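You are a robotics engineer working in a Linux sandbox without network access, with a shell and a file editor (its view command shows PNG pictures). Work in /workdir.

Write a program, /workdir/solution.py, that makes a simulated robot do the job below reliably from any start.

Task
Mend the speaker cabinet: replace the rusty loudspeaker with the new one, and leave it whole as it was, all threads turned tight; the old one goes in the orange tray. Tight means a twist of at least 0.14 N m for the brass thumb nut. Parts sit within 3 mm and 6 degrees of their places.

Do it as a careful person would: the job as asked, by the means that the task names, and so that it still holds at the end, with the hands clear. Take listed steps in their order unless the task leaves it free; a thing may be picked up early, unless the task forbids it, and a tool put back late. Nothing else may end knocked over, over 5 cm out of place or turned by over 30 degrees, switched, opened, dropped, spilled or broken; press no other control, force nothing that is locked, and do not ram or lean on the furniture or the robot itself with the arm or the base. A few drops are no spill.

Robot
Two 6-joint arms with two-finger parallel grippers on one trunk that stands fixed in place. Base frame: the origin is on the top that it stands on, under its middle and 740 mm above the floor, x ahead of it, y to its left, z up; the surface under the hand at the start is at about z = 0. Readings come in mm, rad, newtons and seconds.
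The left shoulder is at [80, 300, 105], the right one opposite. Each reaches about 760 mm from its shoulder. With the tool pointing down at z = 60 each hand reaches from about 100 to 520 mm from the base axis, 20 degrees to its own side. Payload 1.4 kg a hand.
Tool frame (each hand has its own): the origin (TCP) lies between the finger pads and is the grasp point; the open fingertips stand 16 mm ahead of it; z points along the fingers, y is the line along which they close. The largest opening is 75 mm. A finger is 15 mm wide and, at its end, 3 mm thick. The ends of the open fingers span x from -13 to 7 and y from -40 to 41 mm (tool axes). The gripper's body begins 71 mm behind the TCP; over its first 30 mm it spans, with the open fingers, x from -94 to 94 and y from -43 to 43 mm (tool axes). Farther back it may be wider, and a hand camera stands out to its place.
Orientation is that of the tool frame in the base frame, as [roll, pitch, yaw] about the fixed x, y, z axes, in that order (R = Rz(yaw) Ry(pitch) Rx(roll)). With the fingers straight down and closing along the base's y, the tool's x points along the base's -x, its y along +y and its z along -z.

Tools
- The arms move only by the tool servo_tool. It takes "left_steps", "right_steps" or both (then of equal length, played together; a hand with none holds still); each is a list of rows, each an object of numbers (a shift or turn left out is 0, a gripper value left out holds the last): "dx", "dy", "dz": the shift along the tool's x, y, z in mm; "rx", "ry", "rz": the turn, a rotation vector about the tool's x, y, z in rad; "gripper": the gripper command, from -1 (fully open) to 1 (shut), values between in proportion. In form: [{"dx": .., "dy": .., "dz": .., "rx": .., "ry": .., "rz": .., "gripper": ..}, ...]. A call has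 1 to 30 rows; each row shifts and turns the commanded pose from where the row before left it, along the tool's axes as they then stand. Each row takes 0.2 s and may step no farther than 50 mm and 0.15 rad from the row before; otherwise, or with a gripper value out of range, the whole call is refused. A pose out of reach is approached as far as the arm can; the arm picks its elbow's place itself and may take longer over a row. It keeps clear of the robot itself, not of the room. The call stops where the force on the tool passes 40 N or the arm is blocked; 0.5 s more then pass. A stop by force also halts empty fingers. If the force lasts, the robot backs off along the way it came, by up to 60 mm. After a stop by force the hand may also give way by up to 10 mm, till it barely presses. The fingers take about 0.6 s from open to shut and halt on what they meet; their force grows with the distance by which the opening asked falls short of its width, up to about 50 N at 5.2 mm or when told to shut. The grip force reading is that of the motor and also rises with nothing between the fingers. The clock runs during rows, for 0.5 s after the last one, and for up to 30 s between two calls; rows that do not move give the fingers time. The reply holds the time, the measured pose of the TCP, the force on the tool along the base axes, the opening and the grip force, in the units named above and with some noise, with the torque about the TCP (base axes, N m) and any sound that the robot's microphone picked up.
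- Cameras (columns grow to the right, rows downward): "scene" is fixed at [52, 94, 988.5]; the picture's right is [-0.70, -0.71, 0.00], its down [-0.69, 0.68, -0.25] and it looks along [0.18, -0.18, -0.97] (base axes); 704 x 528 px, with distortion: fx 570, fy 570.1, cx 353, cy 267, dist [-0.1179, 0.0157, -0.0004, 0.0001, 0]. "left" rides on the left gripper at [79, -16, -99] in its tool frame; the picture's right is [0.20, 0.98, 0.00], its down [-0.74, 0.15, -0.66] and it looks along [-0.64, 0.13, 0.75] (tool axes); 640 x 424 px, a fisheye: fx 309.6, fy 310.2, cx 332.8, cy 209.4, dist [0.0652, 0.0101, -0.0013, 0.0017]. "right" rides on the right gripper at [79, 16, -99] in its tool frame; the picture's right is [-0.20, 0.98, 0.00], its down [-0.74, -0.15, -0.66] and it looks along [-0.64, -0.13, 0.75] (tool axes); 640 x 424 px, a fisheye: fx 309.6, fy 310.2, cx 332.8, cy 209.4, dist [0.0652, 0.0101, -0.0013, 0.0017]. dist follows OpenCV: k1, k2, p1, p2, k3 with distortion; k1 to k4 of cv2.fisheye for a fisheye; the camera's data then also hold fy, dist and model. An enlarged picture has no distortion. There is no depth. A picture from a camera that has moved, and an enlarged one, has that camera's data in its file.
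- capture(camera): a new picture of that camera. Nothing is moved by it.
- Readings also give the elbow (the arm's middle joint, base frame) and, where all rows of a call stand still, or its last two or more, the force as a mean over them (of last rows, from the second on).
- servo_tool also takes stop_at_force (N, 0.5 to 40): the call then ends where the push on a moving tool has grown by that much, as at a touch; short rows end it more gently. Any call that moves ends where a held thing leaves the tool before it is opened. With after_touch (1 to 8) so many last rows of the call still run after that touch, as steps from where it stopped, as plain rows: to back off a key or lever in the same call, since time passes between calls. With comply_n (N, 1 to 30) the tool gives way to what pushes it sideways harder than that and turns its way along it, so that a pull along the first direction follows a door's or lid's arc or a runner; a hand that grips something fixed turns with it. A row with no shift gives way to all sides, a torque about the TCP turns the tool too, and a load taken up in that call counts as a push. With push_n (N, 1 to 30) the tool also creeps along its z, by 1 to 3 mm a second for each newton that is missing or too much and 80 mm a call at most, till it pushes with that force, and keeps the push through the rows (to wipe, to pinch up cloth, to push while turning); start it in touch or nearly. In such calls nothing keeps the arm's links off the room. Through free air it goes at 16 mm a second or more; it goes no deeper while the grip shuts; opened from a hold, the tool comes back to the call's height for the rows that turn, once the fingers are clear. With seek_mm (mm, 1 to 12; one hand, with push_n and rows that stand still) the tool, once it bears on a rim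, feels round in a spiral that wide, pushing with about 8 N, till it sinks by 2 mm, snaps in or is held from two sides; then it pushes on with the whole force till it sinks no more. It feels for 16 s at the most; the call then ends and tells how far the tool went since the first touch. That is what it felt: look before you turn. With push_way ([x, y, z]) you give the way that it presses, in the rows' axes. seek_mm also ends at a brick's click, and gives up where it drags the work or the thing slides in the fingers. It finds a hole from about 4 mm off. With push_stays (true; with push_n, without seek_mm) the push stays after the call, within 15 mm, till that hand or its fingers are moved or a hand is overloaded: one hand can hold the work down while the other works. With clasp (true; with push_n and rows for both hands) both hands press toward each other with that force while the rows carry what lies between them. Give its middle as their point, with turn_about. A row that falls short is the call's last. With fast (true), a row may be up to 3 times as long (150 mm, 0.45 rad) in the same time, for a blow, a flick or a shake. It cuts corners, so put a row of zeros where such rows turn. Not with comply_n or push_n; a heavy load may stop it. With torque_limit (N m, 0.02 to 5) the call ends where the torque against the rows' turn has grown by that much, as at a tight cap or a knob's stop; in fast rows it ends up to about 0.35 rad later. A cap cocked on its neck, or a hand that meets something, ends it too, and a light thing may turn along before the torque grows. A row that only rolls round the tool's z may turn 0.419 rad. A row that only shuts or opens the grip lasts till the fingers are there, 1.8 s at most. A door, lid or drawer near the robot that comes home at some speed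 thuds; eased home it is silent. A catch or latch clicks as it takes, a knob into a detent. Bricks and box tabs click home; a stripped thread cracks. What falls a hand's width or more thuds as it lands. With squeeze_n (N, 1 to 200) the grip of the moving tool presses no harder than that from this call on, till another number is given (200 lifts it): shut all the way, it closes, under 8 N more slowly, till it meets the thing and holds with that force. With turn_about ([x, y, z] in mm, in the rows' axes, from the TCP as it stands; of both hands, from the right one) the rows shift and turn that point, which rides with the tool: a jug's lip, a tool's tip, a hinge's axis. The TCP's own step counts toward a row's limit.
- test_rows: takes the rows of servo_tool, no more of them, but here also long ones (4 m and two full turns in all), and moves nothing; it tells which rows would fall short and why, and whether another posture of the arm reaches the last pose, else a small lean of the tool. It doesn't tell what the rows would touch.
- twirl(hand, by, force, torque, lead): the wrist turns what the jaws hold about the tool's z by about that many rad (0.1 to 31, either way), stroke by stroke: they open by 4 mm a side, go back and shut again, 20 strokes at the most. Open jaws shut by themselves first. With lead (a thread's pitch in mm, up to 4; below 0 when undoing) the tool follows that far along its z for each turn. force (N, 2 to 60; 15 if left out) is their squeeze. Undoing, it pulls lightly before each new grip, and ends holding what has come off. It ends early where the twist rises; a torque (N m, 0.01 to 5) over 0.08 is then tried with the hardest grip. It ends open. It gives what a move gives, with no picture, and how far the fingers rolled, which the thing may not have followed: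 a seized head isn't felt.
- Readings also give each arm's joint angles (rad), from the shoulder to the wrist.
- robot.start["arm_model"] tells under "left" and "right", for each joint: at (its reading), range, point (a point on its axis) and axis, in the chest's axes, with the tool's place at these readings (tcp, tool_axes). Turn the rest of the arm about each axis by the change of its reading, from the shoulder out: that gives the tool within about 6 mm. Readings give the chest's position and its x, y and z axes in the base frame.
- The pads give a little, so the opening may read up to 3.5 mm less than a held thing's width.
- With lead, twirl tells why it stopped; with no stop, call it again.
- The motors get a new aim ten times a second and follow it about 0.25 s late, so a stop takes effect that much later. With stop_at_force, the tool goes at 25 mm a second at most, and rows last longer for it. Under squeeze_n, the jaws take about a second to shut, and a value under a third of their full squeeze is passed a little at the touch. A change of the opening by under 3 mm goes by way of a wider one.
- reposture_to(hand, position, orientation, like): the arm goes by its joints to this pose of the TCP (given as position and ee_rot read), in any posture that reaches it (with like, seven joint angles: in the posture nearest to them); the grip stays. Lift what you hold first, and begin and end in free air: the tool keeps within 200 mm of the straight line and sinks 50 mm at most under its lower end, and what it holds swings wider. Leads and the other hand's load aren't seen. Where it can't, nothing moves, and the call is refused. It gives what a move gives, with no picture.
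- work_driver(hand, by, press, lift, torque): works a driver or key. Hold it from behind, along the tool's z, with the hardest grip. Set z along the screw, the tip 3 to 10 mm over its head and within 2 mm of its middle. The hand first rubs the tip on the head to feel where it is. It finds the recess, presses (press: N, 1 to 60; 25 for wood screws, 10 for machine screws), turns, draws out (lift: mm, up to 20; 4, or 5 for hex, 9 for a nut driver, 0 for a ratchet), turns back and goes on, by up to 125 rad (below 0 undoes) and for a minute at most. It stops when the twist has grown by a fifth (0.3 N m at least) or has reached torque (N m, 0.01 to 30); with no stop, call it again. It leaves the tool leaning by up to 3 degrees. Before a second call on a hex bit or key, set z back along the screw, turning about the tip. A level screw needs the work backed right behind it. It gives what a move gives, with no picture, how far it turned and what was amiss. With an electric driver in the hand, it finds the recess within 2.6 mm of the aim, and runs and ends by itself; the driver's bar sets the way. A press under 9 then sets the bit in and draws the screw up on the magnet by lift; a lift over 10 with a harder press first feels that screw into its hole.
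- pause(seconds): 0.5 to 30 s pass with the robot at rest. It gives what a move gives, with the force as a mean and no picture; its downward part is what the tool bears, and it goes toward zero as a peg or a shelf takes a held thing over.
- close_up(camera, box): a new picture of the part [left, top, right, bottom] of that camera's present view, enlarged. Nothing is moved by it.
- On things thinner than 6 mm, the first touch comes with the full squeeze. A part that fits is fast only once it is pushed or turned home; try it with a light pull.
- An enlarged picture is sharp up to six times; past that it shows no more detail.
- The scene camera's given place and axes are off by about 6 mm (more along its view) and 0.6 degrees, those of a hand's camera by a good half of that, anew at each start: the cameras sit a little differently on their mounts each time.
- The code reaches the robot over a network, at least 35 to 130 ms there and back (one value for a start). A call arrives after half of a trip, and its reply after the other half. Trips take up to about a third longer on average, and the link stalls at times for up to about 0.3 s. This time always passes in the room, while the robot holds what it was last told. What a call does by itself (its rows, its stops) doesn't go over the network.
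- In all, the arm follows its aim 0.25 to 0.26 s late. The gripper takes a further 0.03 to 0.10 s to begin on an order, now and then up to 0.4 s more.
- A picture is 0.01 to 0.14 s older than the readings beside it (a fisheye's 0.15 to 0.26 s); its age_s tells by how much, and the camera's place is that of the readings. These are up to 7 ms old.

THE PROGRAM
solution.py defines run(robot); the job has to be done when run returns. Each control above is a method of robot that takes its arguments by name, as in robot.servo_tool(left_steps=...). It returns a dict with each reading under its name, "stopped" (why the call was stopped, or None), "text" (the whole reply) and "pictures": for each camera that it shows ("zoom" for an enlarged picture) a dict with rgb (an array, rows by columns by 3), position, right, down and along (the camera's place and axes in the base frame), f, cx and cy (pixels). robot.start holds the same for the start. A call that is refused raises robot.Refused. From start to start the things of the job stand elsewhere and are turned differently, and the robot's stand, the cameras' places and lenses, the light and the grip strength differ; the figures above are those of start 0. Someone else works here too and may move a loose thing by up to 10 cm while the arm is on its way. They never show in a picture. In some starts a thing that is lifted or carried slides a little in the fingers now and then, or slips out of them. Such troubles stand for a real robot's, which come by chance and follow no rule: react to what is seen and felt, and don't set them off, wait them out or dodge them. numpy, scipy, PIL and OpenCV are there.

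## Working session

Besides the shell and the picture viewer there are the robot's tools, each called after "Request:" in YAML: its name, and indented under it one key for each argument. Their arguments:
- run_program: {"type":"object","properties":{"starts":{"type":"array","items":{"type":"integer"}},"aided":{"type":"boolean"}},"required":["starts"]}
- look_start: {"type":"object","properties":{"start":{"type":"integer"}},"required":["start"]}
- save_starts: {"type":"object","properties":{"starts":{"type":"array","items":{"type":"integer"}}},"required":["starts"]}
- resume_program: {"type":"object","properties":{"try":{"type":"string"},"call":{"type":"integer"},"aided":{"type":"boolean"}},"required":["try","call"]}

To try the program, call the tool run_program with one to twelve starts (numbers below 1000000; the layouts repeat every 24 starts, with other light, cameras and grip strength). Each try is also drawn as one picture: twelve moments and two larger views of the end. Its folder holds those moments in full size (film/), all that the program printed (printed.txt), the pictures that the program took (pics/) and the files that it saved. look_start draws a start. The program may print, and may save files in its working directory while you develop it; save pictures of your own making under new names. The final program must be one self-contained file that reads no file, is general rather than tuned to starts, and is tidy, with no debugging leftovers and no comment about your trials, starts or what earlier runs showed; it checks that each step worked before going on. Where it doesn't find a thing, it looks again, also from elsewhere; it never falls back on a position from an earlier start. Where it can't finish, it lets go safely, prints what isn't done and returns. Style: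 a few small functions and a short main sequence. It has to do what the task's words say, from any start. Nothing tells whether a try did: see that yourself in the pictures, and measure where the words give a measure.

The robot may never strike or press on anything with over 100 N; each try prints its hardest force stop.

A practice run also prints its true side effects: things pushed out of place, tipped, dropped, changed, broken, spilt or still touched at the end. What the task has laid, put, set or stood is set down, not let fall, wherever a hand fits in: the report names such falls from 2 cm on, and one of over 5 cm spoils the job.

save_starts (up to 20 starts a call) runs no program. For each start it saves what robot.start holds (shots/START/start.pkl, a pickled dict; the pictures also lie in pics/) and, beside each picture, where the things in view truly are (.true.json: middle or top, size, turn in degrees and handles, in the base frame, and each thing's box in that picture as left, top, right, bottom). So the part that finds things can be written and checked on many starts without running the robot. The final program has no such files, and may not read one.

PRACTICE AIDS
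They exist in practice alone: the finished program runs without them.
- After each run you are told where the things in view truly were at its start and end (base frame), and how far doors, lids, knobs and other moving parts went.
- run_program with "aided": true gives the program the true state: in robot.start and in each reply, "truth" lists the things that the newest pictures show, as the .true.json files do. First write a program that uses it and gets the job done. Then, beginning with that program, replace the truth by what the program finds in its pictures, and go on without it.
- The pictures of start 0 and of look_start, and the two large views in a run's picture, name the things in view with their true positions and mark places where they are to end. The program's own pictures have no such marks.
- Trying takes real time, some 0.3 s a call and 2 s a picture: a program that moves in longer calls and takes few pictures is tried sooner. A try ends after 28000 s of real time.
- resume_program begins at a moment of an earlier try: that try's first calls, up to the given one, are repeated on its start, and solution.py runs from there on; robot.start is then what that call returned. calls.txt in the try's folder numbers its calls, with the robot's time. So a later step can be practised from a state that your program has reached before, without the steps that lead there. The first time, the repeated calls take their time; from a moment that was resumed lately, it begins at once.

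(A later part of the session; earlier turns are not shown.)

View /workdir/v/b.png

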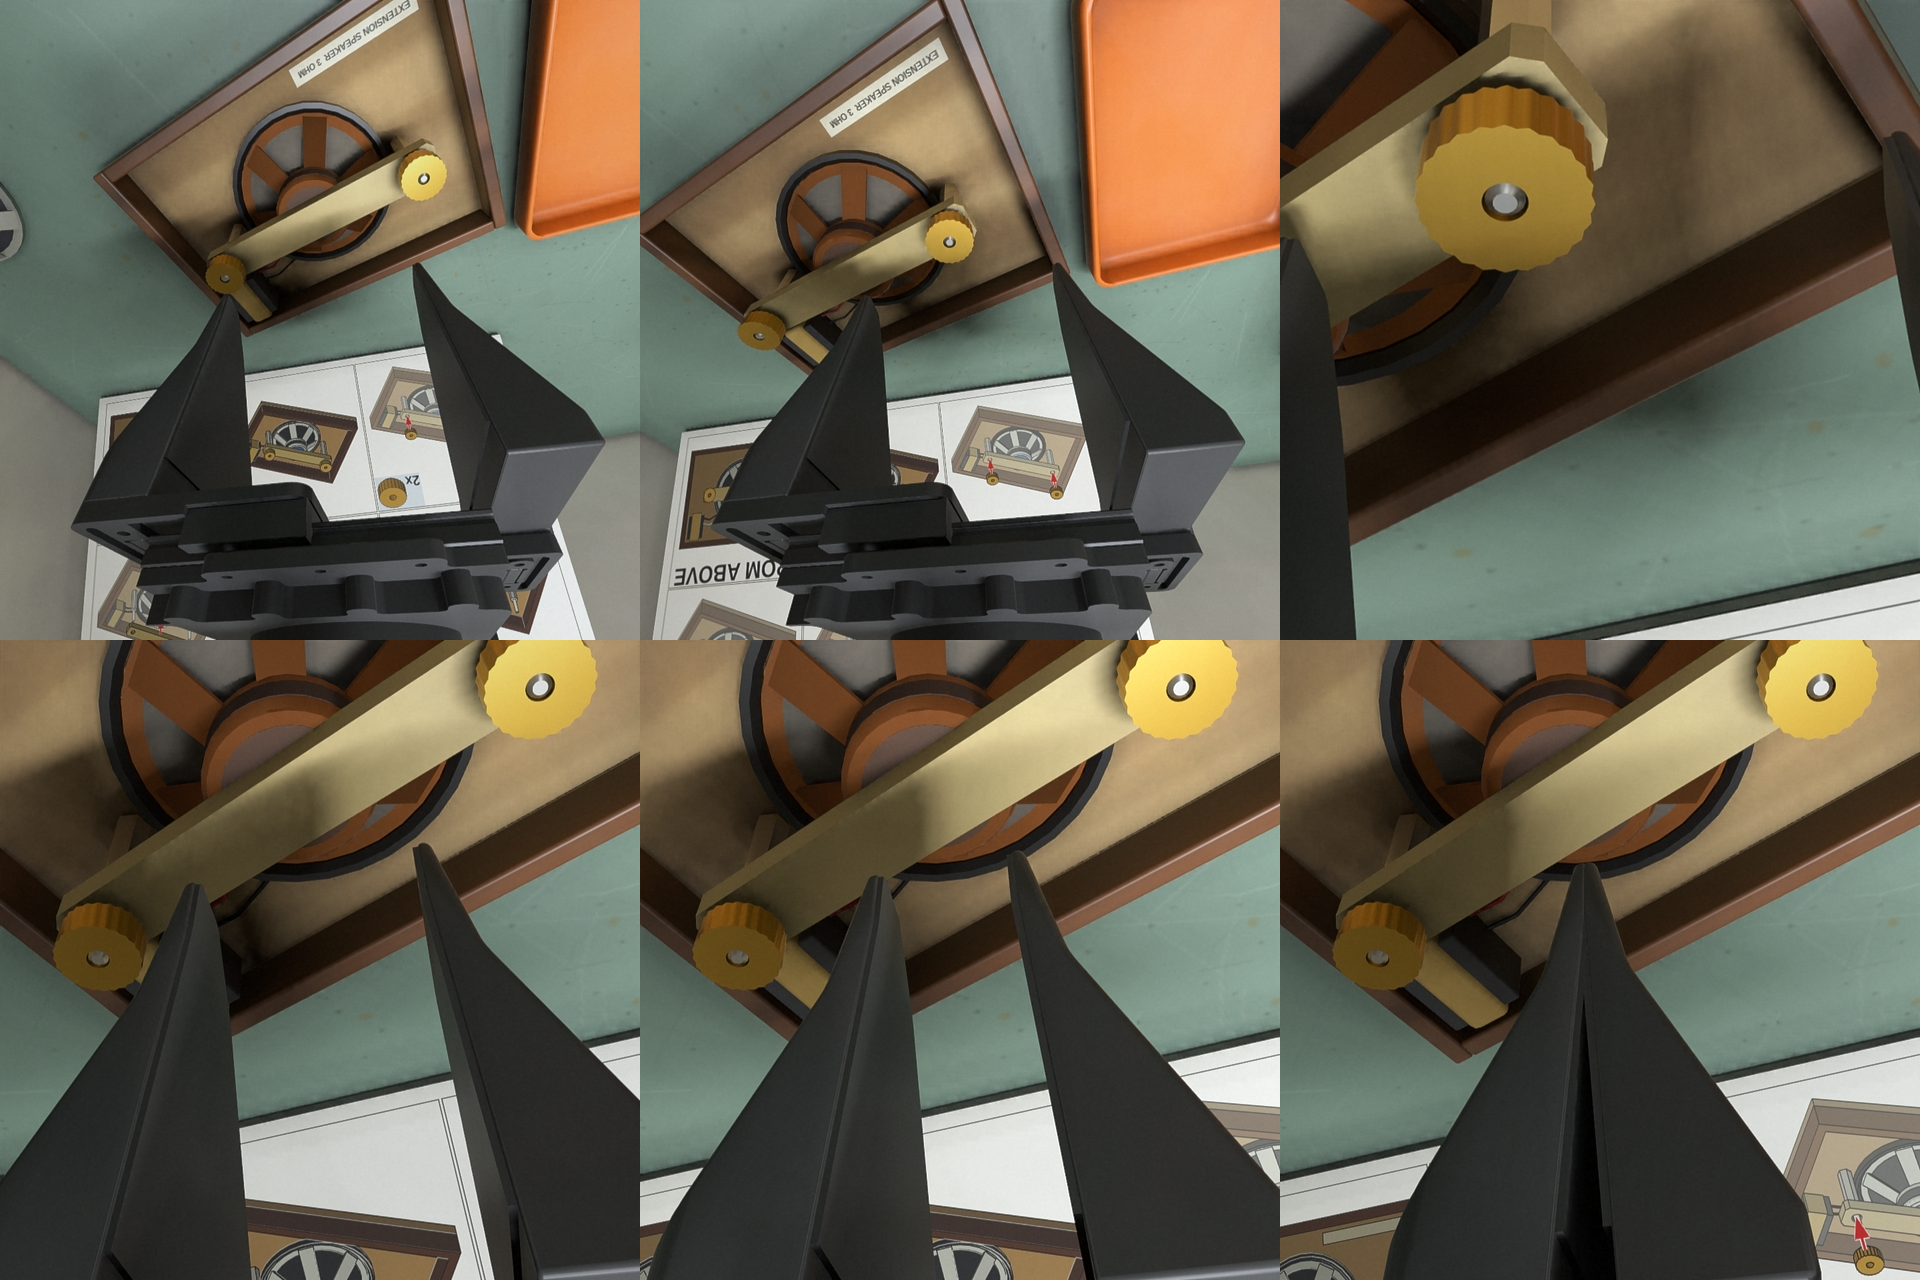

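```bash
cd /workdir; python3 -c "
import cv2,numpy as np,pickle
L=pickle.load(open('runs/004_start0/log.pkl','rb'))
z=[q['rgb'][:,:,::-1] for n,q,r in L if n=='z']
a=cv2.resize(z[7][20:340,80:560],None,fx=2.2,fy=2.2,interpolation=cv2.INTER_CUBIC)
b=cv2.resize(z[4][0:320,60:540],None,fx=2.2,fy=2.2,interpolation=cv2.INTER_CUBIC)
cv2.imwrite('v/b.png',np.hstack([a,b]))
"
```

```text
(no output)
```

View /workdir/v/b.png

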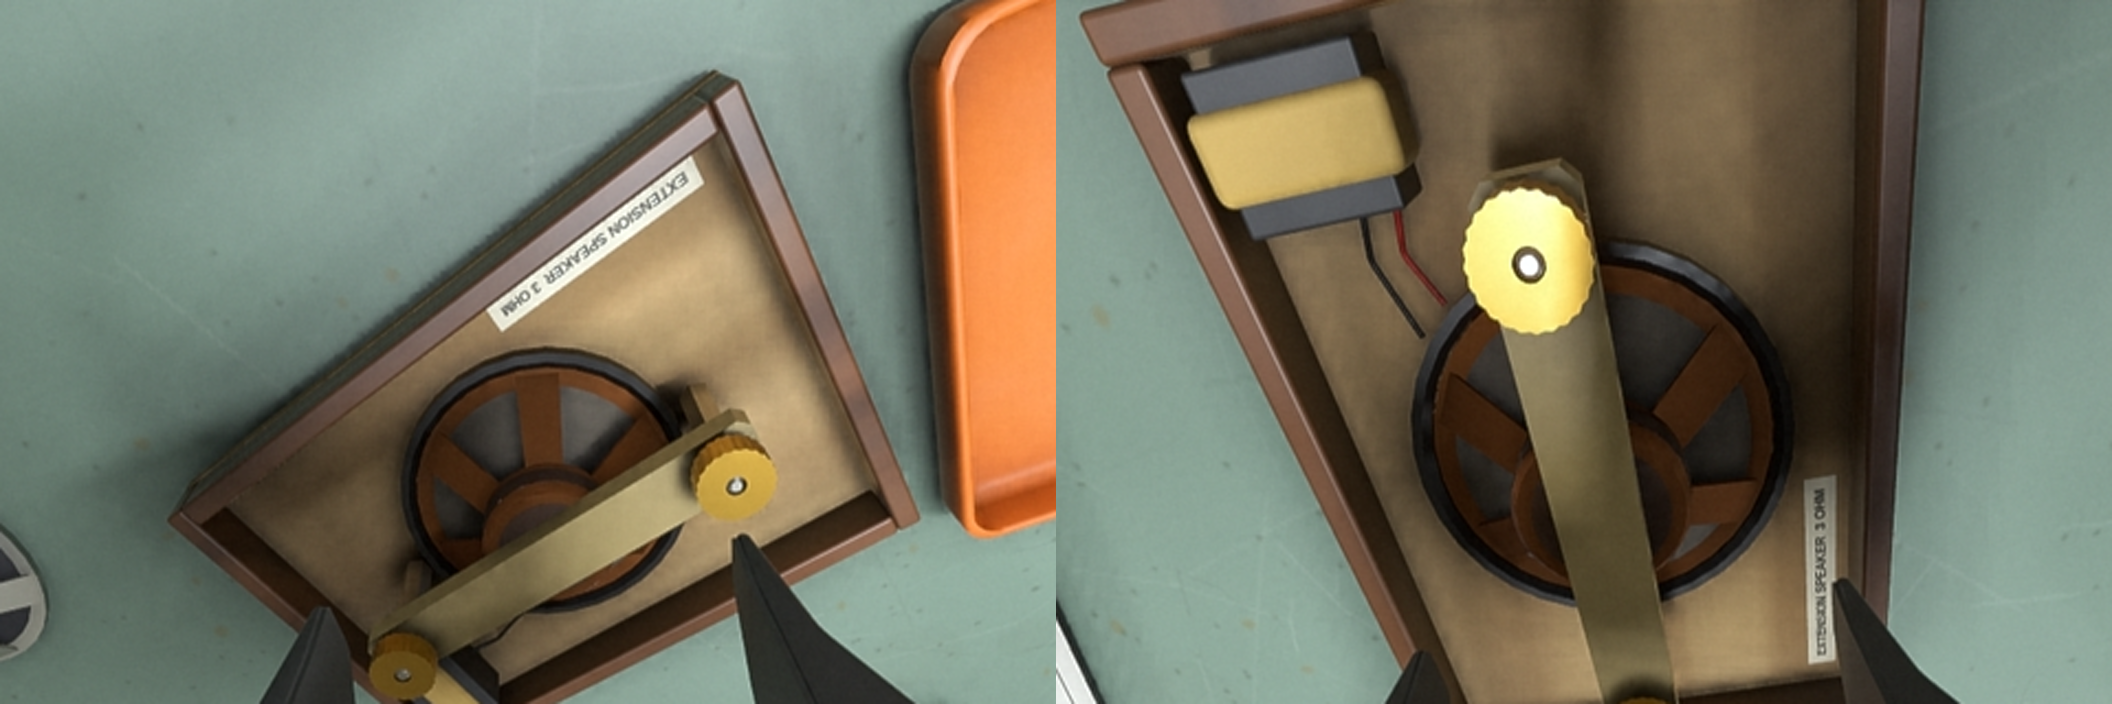

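```bash
mkdir -p /workdir/dev; cd /workdir/dev; cat > lib0.py <<'EOF'
import numpy as np, cv2, pickle
from scipy.spatial.transform import Rotation as Ro
from scipy.optimize import least_squares
np.set_printoptions(precision=2,suppress=True,linewidth=200)
def H(R=np.eye(3),p=(0,0,0)):
    T=np.eye(4);T[:3,:3]=R;T[:3,3]=p;return T
def rot(v): return Ro.from_rotvec(np.asarray(v,float)).as_matrix()
def inv(T): return H(T[:3,:3].T,-T[:3,:3].T@T[:3,3])
def app(T,P): return np.asarray(P)@T[:3,:3].T+T[:3,3]
def campose(p):
    R=np.c_[p['right'],p['down'],p['along']]
    return H(Ro.from_matrix(R).as_matrix(),p['position'])
def proj(p,Q):
    Q=np.asarray(Q,float);x,y,z=Q[...,0],Q[...,1],Q[...,2]
    if p.get('model')=='fisheye':
        r=np.hypot(x,y)+1e-9;t=np.arctan2(r,z);k=p['dist'];t2=t*t
        s=t*(1+t2*(k[0]+t2*(k[1]+t2*(k[2]+t2*k[3]))))/r
        u,v=x*s,y*s
    else:
        u,v=x/z,y/z
        if 'dist' in p:
            k=p['dist'];r2=u*u+v*v;s=1+r2*(k[0]+r2*(k[1]+r2*k[4]))
            u,v=u*s+2*k[2]*u*v+k[3]*(r2+2*u*u),v*s+k[2]*(r2+2*v*v)+2*k[3]*u*v
    return np.stack([p['cx']+p['f']*u,p['cy']+p.get('fy',p['f'])*v],-1)
def toolpose(r): return H(Ro.from_euler('xyz',r['right_ee_rot']).as_matrix(),r['right_position'])
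def sample(im,uv):
    return cv2.remap(im,uv[...,0].astype(np.float32),uv[...,1].astype(np.float32),cv2.INTER_LINEAR,borderMode=cv2.BORDER_REPLICATE)
EOF
cat > t1.py <<'EOF'
from lib0 import *
L=pickle.load(open('../runs/004_start0/log.pkl','rb'))
Tc=H(rot([0,0,np.radians(-78)]),[289,-101,0])
def rect(a,b,z,n=40):
    c=np.array([[a,b],[-a,b],[-a,-b],[a,-b],[a,b]]);t=np.linspace(0,1,n)[:,None]
    P=np.vstack([c[i]*(1-t)+c[i+1]*t for i in range(4)]);return np.c_[P,np.full(len(P),z)]
def circ(x,y,r,z,n=40):
    a=np.linspace(0,2*np.pi,n);return np.c_[x+r*np.cos(a),y+r*np.sin(a),np.full(n,z)]
ims=[]
for n,p,r in L:
    if n!='z':continue
    im=p['rgb'][:,:,::-1].copy()
    T=inv(campose(p))@Tc
    for P in (rect(105,75,30),circ(0,0,50,12),circ(60,0,11,71),circ(-60,0,11,71)):
        cv2.polylines(im,[np.int32(proj(p,app(T,P))*8)],False,(0,255,255),1,cv2.LINE_AA,3)
    ims.append(im[:400])
cv2.imwrite('../v/b.png',np.vstack([np.hstack(ims[:3]),np.hstack(ims[3:6]),np.hstack(ims[6:9])]))
EOF
python3 t1.py
```

```text
(no output)
```

View /workdir/v/b.png

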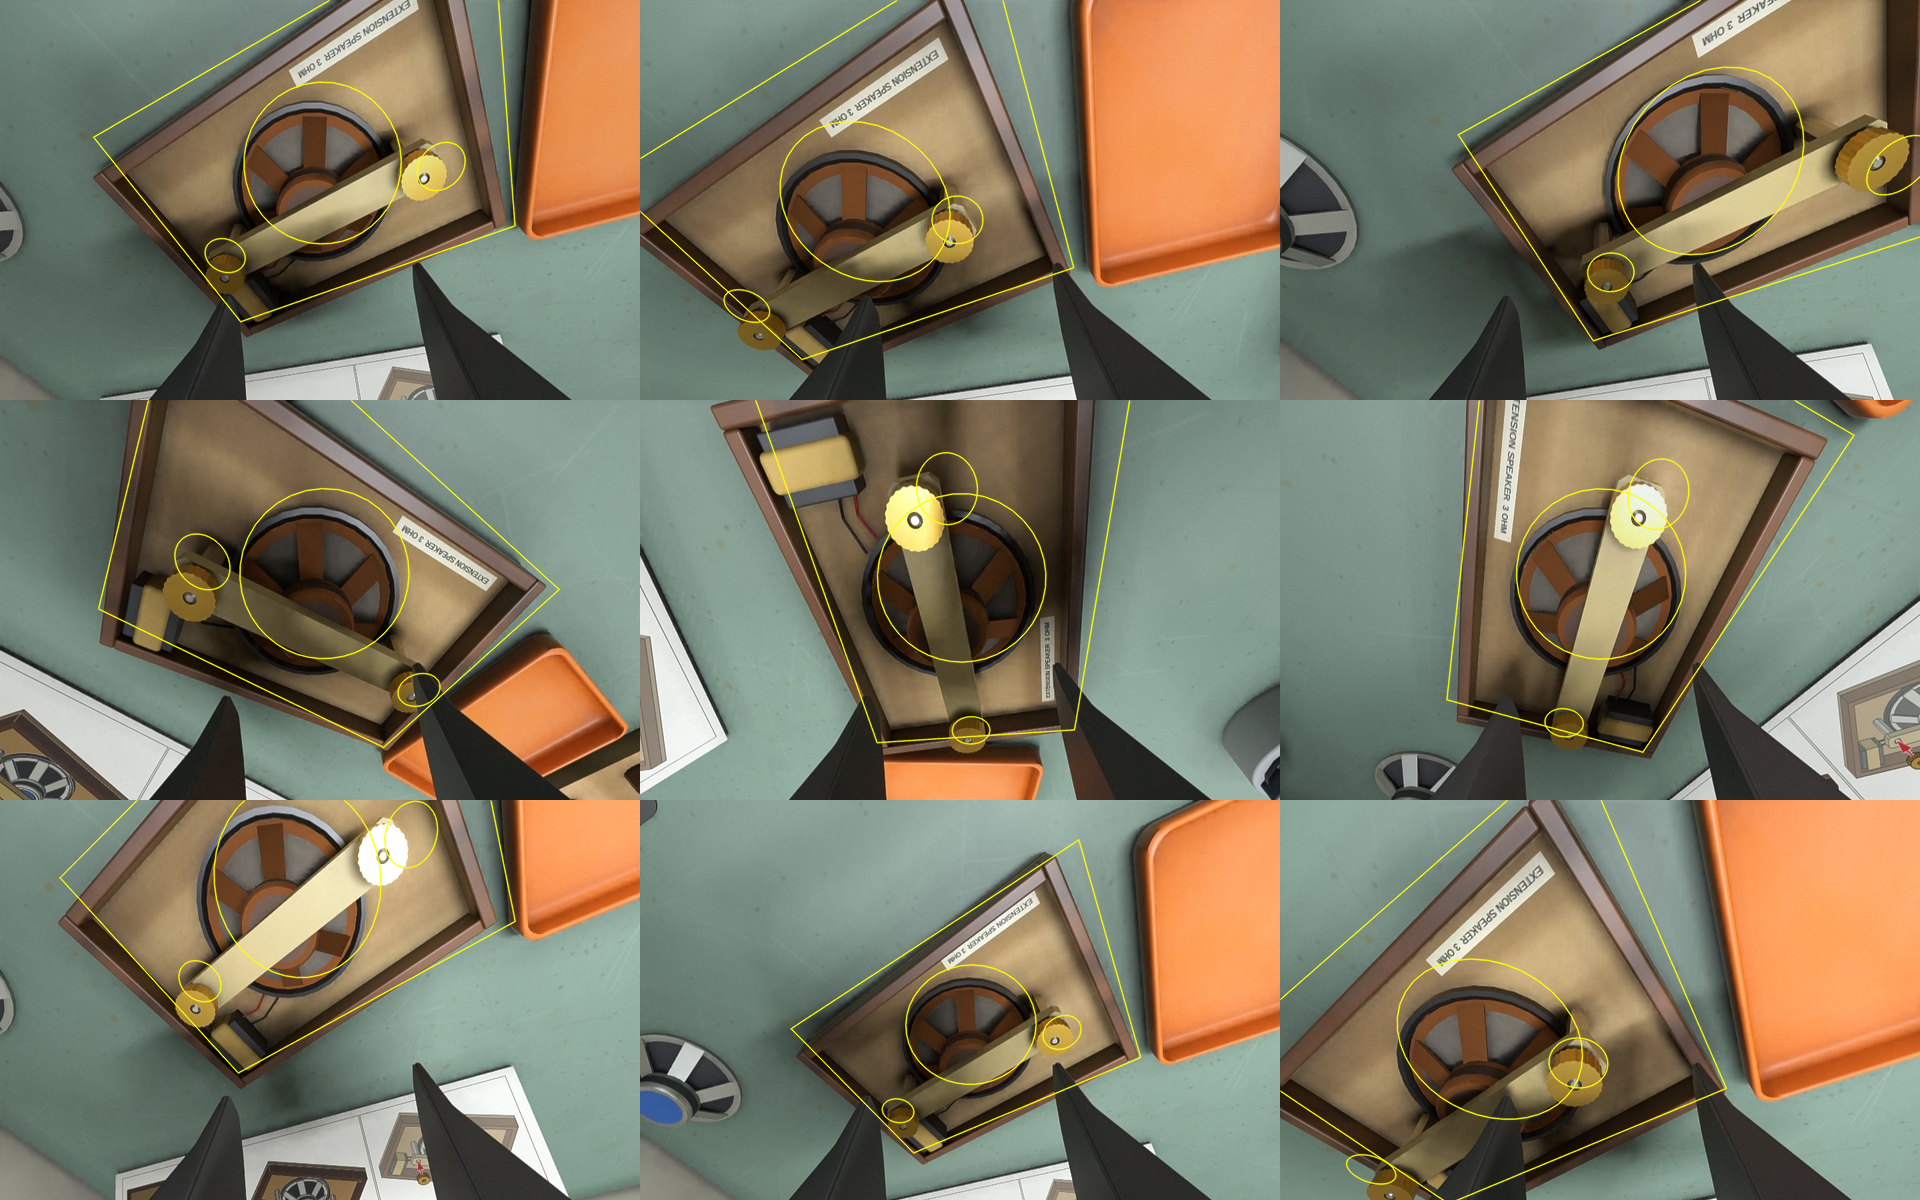

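```bash
cd /workdir/dev; cat > fit0.py <<'EOF'
from lib0 import *
Z=np.array([0,0,1.])
def chans(p):
    if 'ch' not in p:
        im=p['rgb'].astype(np.float32)
        Y=im.mean(2)
        p['ch']=np.dstack([Y,2*(im[...,0]-im[...,1]),(im[...,0]+im[...,1])/2-im[...,2],im[...,2]-im[...,0]])
    return p['ch']
# sample: point(3), tangent(3), channel ; the feature rises toward the left of the tangent as seen from the camera (z up, from above)
def line(a,b,ch,step=4.,n=None):
    a,b=np.array(a,float),np.array(b,float);n=n or max(2,int(np.linalg.norm(b-a)/step))
    t=(np.arange(n)[:,None]+.5)/n
    return np.c_[a+(b-a)*t,np.tile((b-a)/np.linalg.norm(b-a),(n,1)),np.full(n,ch)]
def arc(c,r,ch,n=48,sgn=1):
    a=(np.arange(n)+.5)*2*np.pi/n;u=np.c_[np.cos(a),np.sin(a),0*a]
    return np.c_[np.array(c)+r*u,sgn*np.cross(Z,u),np.full(n,ch)]
M=dict(a=105.,b=75.,h=30.,rho=1.5,w=8.,hf=10.,Ro=51.,hr=14.,lx0=-85.,lx1=-15.,ly0=-64.,ly1=-55.,nr=10.8)
def cab(C,m=M,nuts=True,label=True):
    E=[];tag=[]
    def add(e,t): E.append(e);tag.extend([t]*len(e))
    for i,(n,d,l,k) in enumerate([((1,0,0),m['a'],m['b'],36),((0,1,0),m['b'],m['a'],50),((-1,0,0),m['a'],m['b'],36),((0,-1,0),m['b'],m['a'],50)]):
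        n=np.array(n,float);t=np.cross(Z,n);c=C@n
        rho=m['rho']
        def rounded(dd,s):
            v=np.array([dd-c,m['h']-rho-C[2]]);v/=np.linalg.norm(v)
            o=np.array([-v[1],v[0]])*s
            return (dd+rho*o[0])*n+(m['h']-rho+rho*o[1])*Z
        if c<d:
            q=rounded(d-rho,1);add(line(q-t*(l-4),q+t*(l-4),1,n=k),'rim')
        if c<d-m['w']:
            q=(d-m['w'])*n+m['hf']*Z;add(line(q-t*(l-16),q+t*(l-16),0,n=k//2),'floor')
        else:
            q=rounded(d-m['w']+rho,-1);add(line(q-t*(l-16),q+t*(l-16),0,n=k//2),'in')
    e=arc((0,0,0),m['Ro'],0,72,-1)
    u=e[:,:3]/m['Ro'];e[:,2]=np.where((u[:,:2]@C[:2])>50,m['hf'],m['hr']);add(e,'ring')
    if label:
        c=[(m['lx0'],m['ly0']),(m['lx1'],m['ly0']),(m['lx1'],m['ly1']),(m['lx0'],m['ly1'])]
        for i in range(4): add(line((*c[i],m['hf']),(*c[(i+1)%4],m['hf']),0,n=(14,3)[i%2]),'label')
    if nuts:
        for x in (-60,60):
            e=arc((x,0,71),m['nr'],2,24);u=(e[:,:3]-(x,0,71))/m['nr']
            add(e[u@(C-(x,0,71))<5],'nut')
    return np.vstack(E),np.array(tag)
def measure(p,T,E,L):
    """T: model -> camera"""
    P=app(T,E[:,:3]);uv=proj(p,P);d=proj(p,P+.1*E[:,3:6]@T[:3,:3].T)-uv
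    d/=np.linalg.norm(d,axis=1,keepdims=True);n=np.c_[d[:,1],-d[:,0]]
    st=1. if L>5 else .5
    s=np.arange(-L-2,L+2+st/2,st);ch=chans(p)
    g=uv[:,None]+s[None,:,None]*n[:,None]
    V=sum(sample(ch,g+k*d[:,None]) for k in (-2,-1,0,1,2))/5
    f=np.take_along_axis(V,E[:,6].astype(int)[:,None,None],2)[...,0]
    from scipy.ndimage import gaussian_filter1d as gf
    D=gf(f,(.8 if L<8 else 1.3)/st,axis=1,order=1)/st
    S=D/(gf(V[...,0],2/st,axis=1)+15)
    k=int(2/st);sc=(np.minimum(S,.12)+.1*S)*np.exp(-.5*(s/L)**2);
    peak=np.zeros_like(D,bool);peak[:,1:-1]=(D[:,1:-1]>=D[:,2:])&(D[:,1:-1]>D[:,:-2]);sc=np.where(peak,sc,-1)
    j=np.argmax(sc[:,k:-k],1)+k;i=np.arange(len(E))
    a,b,c=D[i,j-1],D[i,j],D[i,j+1]
    off=s[j]+st*np.clip(.5*(a-c)/np.minimum(a-2*b+c,-1e-6),-1,1)
    h,w=p['rgb'].shape[:2]
    ok=(uv[:,0]>3)&(uv[:,0]<w-4)&(uv[:,1]>3)&(uv[:,1]<h-4)&(P[:,2]>10)
    wt=ok*peak[i,j]*np.clip((S[i,j]-.02)/.04,0,1)
    return uv+off[:,None]*n,n,wt,ok
def step(T,x,c=(0,0,0)):
    return T@H(np.eye(3),c)@H(rot(x[:3]),x[3:])@H(np.eye(3),-np.array(c,float))
def refine(p,T,model,Ls=(30,24,16,10,6,4,3,3)):
    for L in Ls:
        E,tag=model(inv(T)[:3,3]);q,n,wt,ok=measure(p,T,E,L)
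        for it in range(4):
            res=lambda x:((proj(p,app(step(T,x),E[:,:3]))-q)*n).sum(1)
            r=res(np.zeros(6));J=np.stack([(res(np.eye(6)[k]*1e-4)-r)/1e-4 for k in range(6)],1)
            w=wt/(1+(r/(L*(.6,.35,.25,.2)[it]))**2)**2
            A=J.T@(J*w[:,None])+np.diag([1e3]*3+[.02]*3)*L
            T=step(T,-np.linalg.solve(A,J.T@(w*r)))
    r=((proj(p,app(T,E[:,:3]))-q)*n).sum(1)
    return T,(wt*(abs(r)<1)).sum()/ok.sum(),(E,tag,q,n,wt,r)
def draw(p,T,dbg,s=1):
    E,tag,q,n,wt,r=dbg
    im=cv2.resize(p['rgb'][:,:,::-1],None,fx=s,fy=s,interpolation=cv2.INTER_CUBIC)
    for u,w,e in zip(proj(p,app(T,E[:,:3])),wt,r):
        if abs(u).max()<2000: cv2.circle(im,tuple(np.int32(((u+.5)*s-.5)*8)),8,(0,255,0) if w>.3 and abs(e)<1 else (0,0,255),-1,cv2.LINE_AA,3)
    return im
EOF
cat > t2.py <<'EOF'
from fit0 import *
L=pickle.load(open('../runs/004_start0/log.pkl','rb'))
Tc=H(rot([0,0,np.radians(-78)]),[289,-101,0])
ims=[];S=[]
for n,p,r in L:
    if n not in 'z':continue
    T0=inv(campose(p))@Tc
    best=None
    for dx in (-10,0,10):
      for dy in (-10,0,10):
        o=refine(p,step(T0,np.r_[0,0,0,dx,dy,0]),lambda C:cab(C,label=False))
        if best is None or o[1]>best[1]:best=o
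    T,sc,dbg=best;S.append((p,T,r))
    D=Tc@inv(T)@inv(campose(p))
    print(round(sc,2),np.degrees(Ro.from_matrix(D[:3,:3]).as_rotvec()),app(D,r['right_position'])-r['right_position'])
    ims.append(draw(p,T,dbg)[:400])
pickle.dump(S,open('S.pkl','wb'))
cv2.imwrite('../v/b.png',np.vstack([np.hstack(ims[:3]),np.hstack(ims[3:6]),np.hstack(ims[6:9])]))
EOF
time python3 t2.py
```

```text
0.67 [ 1.68 -0.26 -4.5 ] [-8.9   5.06 -2.14]
0.68 [ 1.6   0.3  -4.57] [-8.32  4.01 -1.77]
0.6 [ 1.04  0.14 -5.09] [-7.39  6.14 -0.59]
0.63 [ 1.44  0.23 -4.73] [-10.44  -2.98  -3.48]
0.66 [ 1.    0.82 -4.73] [-6.09 -8.74 -4.3 ]
0.69 [ 1.26 -0.38 -4.41] [-2.49  7.55 -1.36]
0.7 [ 1.63 -0.48 -4.49] [-7.86  5.91 -1.5 ]
0.7 [ 1.4  -0.13 -4.49] [-8.09  5.76 -2.38]
0.53 [ 1.51  0.55 -4.72] [-6.42  3.99 -1.41]
real	0m4.206s
user	0m4.005s
sys	0m0.339s
```

View /workdir/v/b.png

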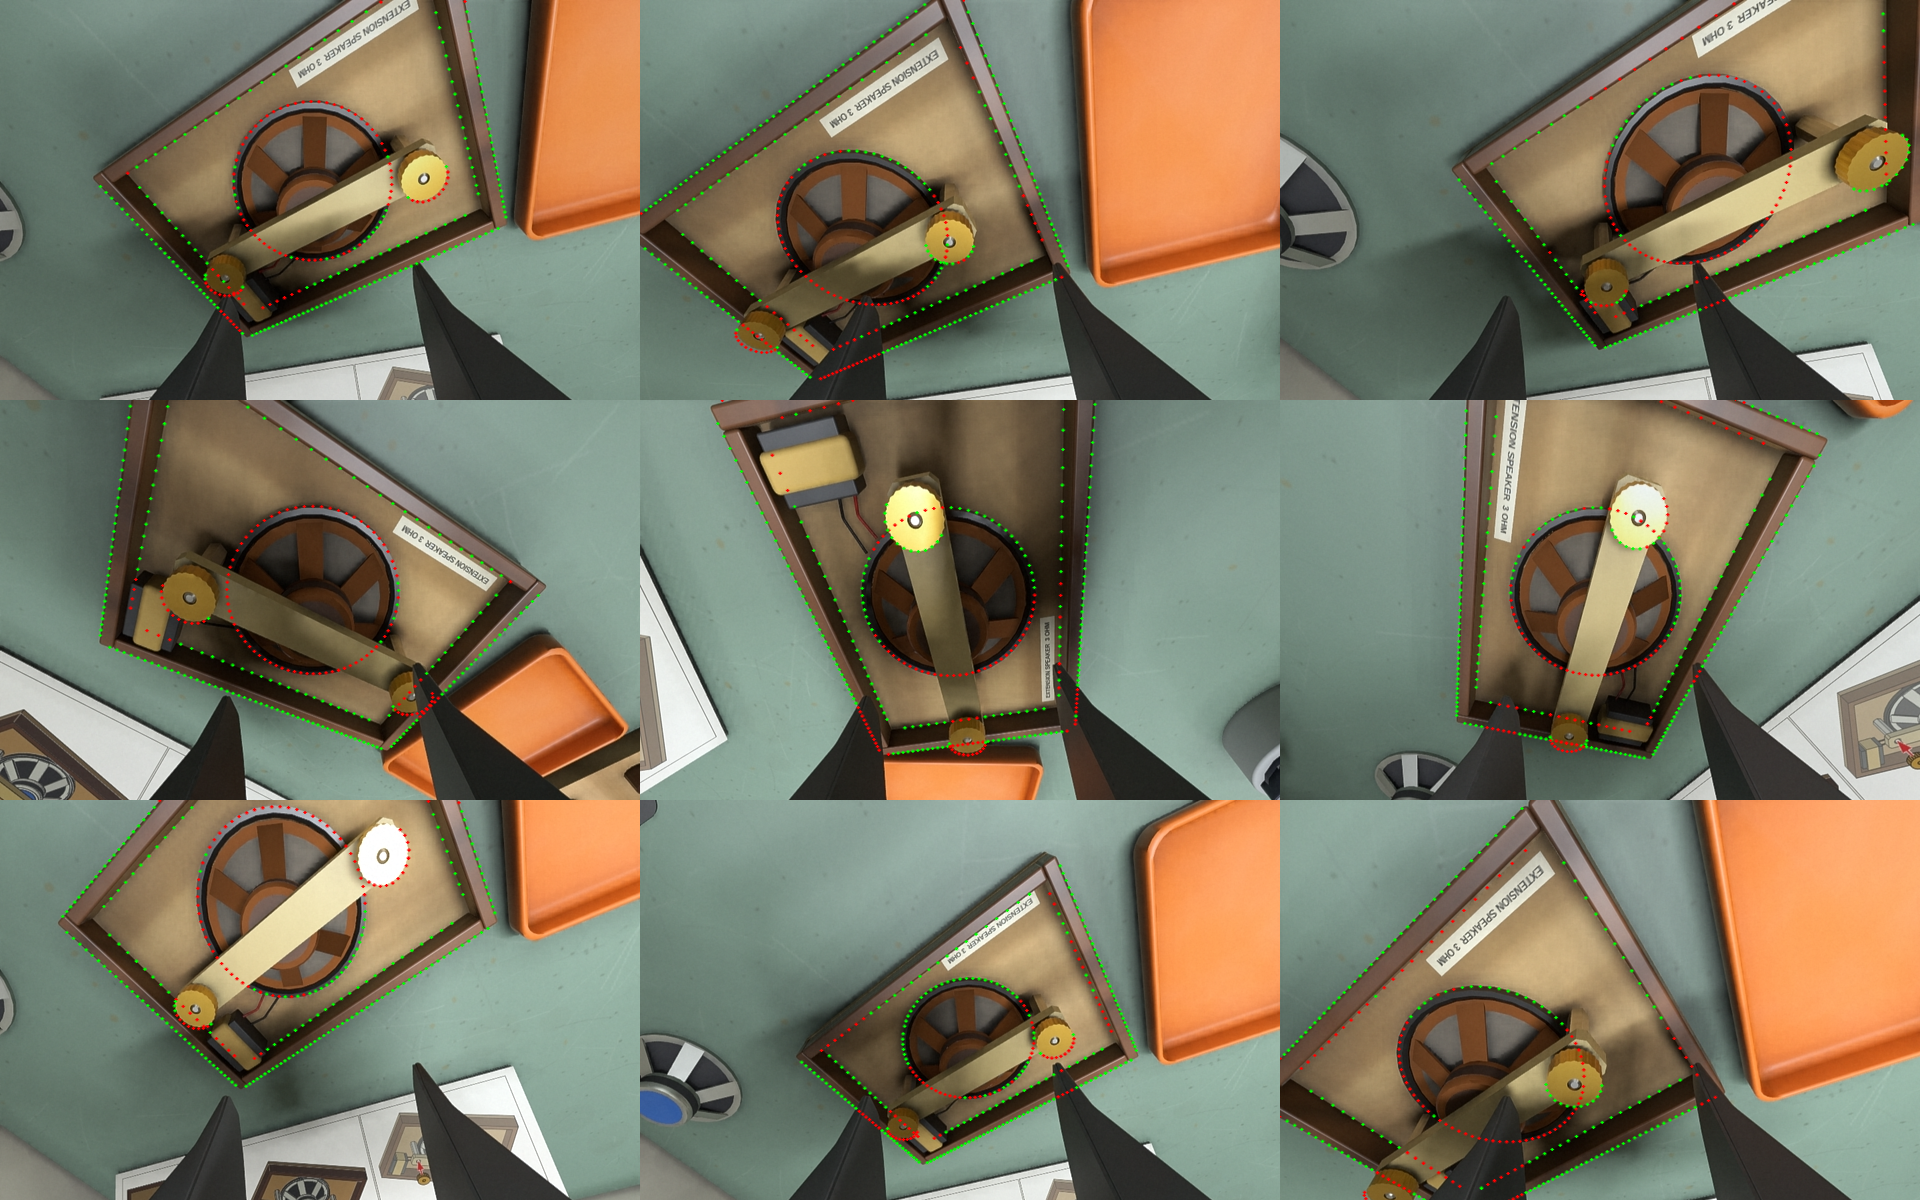

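```bash
cd /workdir/dev; cat > t3.py <<'EOF'
from fit0 import *
import scipy.sparse as sp
S=pickle.load(open('S.pkl','rb'))
def back(p,T,uv,z):
    Ti=inv(T);d=Ti[:3,:3]@np.array([(uv[0]-p['cx'])/p['f'],(uv[1]-p['cy'])/p['f'],1]);return Ti[:3,3]+d*(z-Ti[2,3])/d[2]
p,T,r=S[1]
print([back(p,T,uv,10) for uv in [(180,121),(297,38),(307,57),(189,138)]])
c=np.array([back(p,T,uv,10) for uv in [(180,121),(297,38),(307,57),(189,138)]])
m=dict(M);m.update(lx0=c[:,0].min(),lx1=c[:,0].max(),ly0=c[:,1].min(),ly1=c[:,1].max())
free=['h','rho','w','hf','Ro','hr','lx0','lx1','ly0','ly1','nr']
Ts=[s[1] for s in S]
for L in (5,4,3,3,2.5,2.5):
    obs=[]
    for (p,_,r),T in zip(S,Ts):
        C=inv(T)[:3,3];E,tag=cab(C,m);obs.append((C,tag,*measure(p,T,E,L)))
    def res(x,full=False):
        mm=dict(m);mm.update({k:m[k]+v for k,v in zip(free,x)});out=[]
        for i,((p,_,r),T,(C,tag,q,n,wt,ok)) in enumerate(zip(S,Ts,obs)):
            E,_=cab(C,mm);y=x[len(free)+6*i:][:6]*np.r_[.01,.01,.01,1,1,1]
            out.append(((proj(p,app(step(T,y),E[:,:3]))-q)*n).sum(1)*np.sqrt(wt))
        return out if full else np.concatenate(out+[x[:len(free)]*.1])
    o=least_squares(res,np.zeros(len(free)+6*len(S)),loss='cauchy',f_scale=.4,diff_step=None,max_nfev=8)
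    R=res(o.x,True)
    m.update({k:m[k]+v for k,v in zip(free,o.x)});Ts=[step(T,o.x[len(free)+6*i:][:6]*np.r_[.01,.01,.01,1,1,1]) for i,T in enumerate(Ts)]
    print({k:round(float(m[k]),2) for k in free})
tag=np.concatenate([o[1] for o in obs]);wt=np.concatenate([o[4] for o in obs]);R=np.concatenate(R)
for t in set(tag):
    k=(tag==t)&(wt>.5);print(t,k.sum(),np.median(R[k]),np.median(abs(R[k])))
Tc=H(rot([0,0,np.radians(-78)]),[289,-101,0])
for (p,_,r),T in zip(S,Ts):
    D=Tc@inv(T)@inv(campose(p))
    print(np.degrees(Ro.from_matrix(D[:3,:3]).as_rotvec()),app(D,r['right_position'])-r['right_position'])
EOF
time python3 t3.py
cd /workdir; cat > solution.py <<'EOF'
import numpy as np, cv2, pickle
from scipy.spatial.transform import Rotation as Ro
np.set_printoptions(precision=2,suppress=True,linewidth=200)
def pose(r): return np.array(r['right_position']), Ro.from_euler('xyz',r['right_ee_rot']).as_matrix()
def down(yaw,tilt=0): return (Ro.from_euler('z',yaw)*Ro.from_euler('y',-tilt)).as_matrix()@np.diag([-1.,1,-1])
def rows(p0,R0,p1,R1,step=25,ang=0.12,n=None):
    rv=Ro.from_matrix(R0.T@R1).as_rotvec()
    n=n or max(1,int(np.ceil(max(np.linalg.norm(p1-p0)/step,np.linalg.norm(rv)/ang))))
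    out=[];R=R0
    for i in range(n):
        d=R.T@(p1-p0)/n
        out.append(dict(zip(('dx','dy','dz','rx','ry','rz'),map(float,[*d,*(rv/n)]))))
        R=R@Ro.from_rotvec(rv/n).as_matrix()
    return out
def run(robot):
    r=robot.start
    T={t['name']:t for t in r['truth']}
    c=np.array(T['speaker cabinet']['centre']); 
    pc,Rc=pose(r)
    log=[]
    def go(p,R,**k):
        nonlocal r,pc,Rc
        r=robot.servo_tool(right_steps=rows(pc,Rc,np.array(p,float),R)+[{}],**k)
        pc,Rc=np.array(p,float),R
        pm,Rm=pose(r)
        print('cmd',pc,'err',pm-pc,np.degrees(Ro.from_matrix(Rm@Rc.T).as_rotvec()),'F',r['right_force'],r['right_joint angles'],r['stopped'],[k for k in r if 'reach' in k])
    def shot(n,zoom=None,cam='right'):
        q=robot.capture(camera=cam)['pictures'][cam] if zoom is None else robot.close_up(camera=cam,box=zoom)['pictures']['zoom']
        log.append((n,q,{k:v for k,v in r.items() if k!='pictures'}))
    for yaw,dx,dy,z,t in [(0,-20,0,140,0),(0.6,0,0,130,0),(1.2,0,0,130,0),(1.9,0,0,130,0),(-0.8,0,0,130,0),(0,0,60,110,0),(0,0,-60,110,0),(0,-60,0,200,0.4),(0,-20,0,130,-.3)]:
        go([c[0]+dx,c[1]+dy,z],down(yaw,t))
        shot('v')
    go([c[0]-20,c[1],140],down(0))
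    go([190,-20,140],down(0))
    for g in (-1,-.4,0.41,1):
        r=robot.servo_tool(right_steps=[{'gripper':g},{},{}]); print(r['right_gripper_width'],r['right_grasp_force'],pose(r)[0]-pc)
        shot('gz',[200,100,460,360])
        if g in (-1,1):
            shot('tipL',[215,165,305,255] if g<0 else [290,155,380,245])
            if g<0: shot('tipR',[380,145,470,235])
    pickle.dump(log,open('log.pkl','wb'))
EOF
```

```text
[array([-20.13, -62.95,  10.  ]), array([-89.38, -63.48,  10.  ]), array([-89.94, -55.34,  10.  ]), array([-18.7 , -54.71,  10.  ])]
{'h': 30.01, 'rho': 1.49, 'w': 7.98, 'hf': 10.18, 'Ro': 51.57, 'hr': 14.59, 'lx0': -90.0, 'lx1': -19.05, 'ly0': -63.6, 'ly1': -54.57, 'nr': 10.22}
{'h': 31.25, 'rho': 1.37, 'w': 7.95, 'hf': 11.44, 'Ro': 51.58, 'hr': 15.92, 'lx0': -90.03, 'lx1': -20.04, 'ly0': -63.59, 'ly1': -54.54, 'nr': 10.5}
{'h': 32.01, 'rho': 1.38, 'w': 7.93, 'hf': 12.14, 'Ro': 51.57, 'hr': 16.69, 'lx0': -90.04, 'lx1': -20.01, 'ly0': -63.59, 'ly1': -54.55, 'nr': 10.85}
{'h': 32.01, 'rho': 1.36, 'w': 7.93, 'hf': 12.15, 'Ro': 51.57, 'hr': 16.71, 'lx0': -90.04, 'lx1': -20.0, 'ly0': -63.59, 'ly1': -54.55, 'nr': 10.86}
{'h': 32.01, 'rho': 1.36, 'w': 7.93, 'hf': 12.15, 'Ro': 51.57, 'hr': 16.71, 'lx0': -90.04, 'lx1': -20.0, 'ly0': -63.59, 'ly1': -54.55, 'nr': 10.86}
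{'h': 32.01, 'rho': 1.36, 'w': 7.93, 'hf': 12.15, 'Ro': 51.57, 'hr': 16.71, 'lx0': -90.04, 'lx1': -20.0, 'ly0': -63.59, 'ly1': -54.55, 'nr': 10.86}
nut 198 -0.02002011906445126 0.11850185202113524
ring 454 -0.0016036380316292855 0.15290359349482524
in 123 -0.144923484523788 0.15039631692931815
floor 438 0.07889180593652051 0.1028685088186919
label 240 -0.006818522574722298 0.09774605146771033
rim 1000 -0.01145297554049459 0.07136034768195729
[ 1.64 -0.31 -4.51] [-9.02  5.21 -0.01]
[ 1.4  -0.03 -4.56] [-8.84  4.37 -0.26]
[ 1.58 -0.58 -4.74] [-8.3   4.62  0.17]
[ 1.49  0.2  -4.73] [-10.52  -3.09  -1.35]
[ 1.2   0.69 -4.74] [-6.33 -9.48 -2.1 ]
[ 1.22 -0.5  -4.41] [-2.81  7.82  0.81]
[ 1.52 -0.42 -4.53] [-7.66  6.28  0.62]
[ 1.4  -0.21 -4.52] [-8.42  5.82 -0.29]
[ 1.27 -0.14 -4.68] [-7.2   4.16 -0.32]
real	0m15.183s
user	0m17.894s
sys	0m0.234s
```

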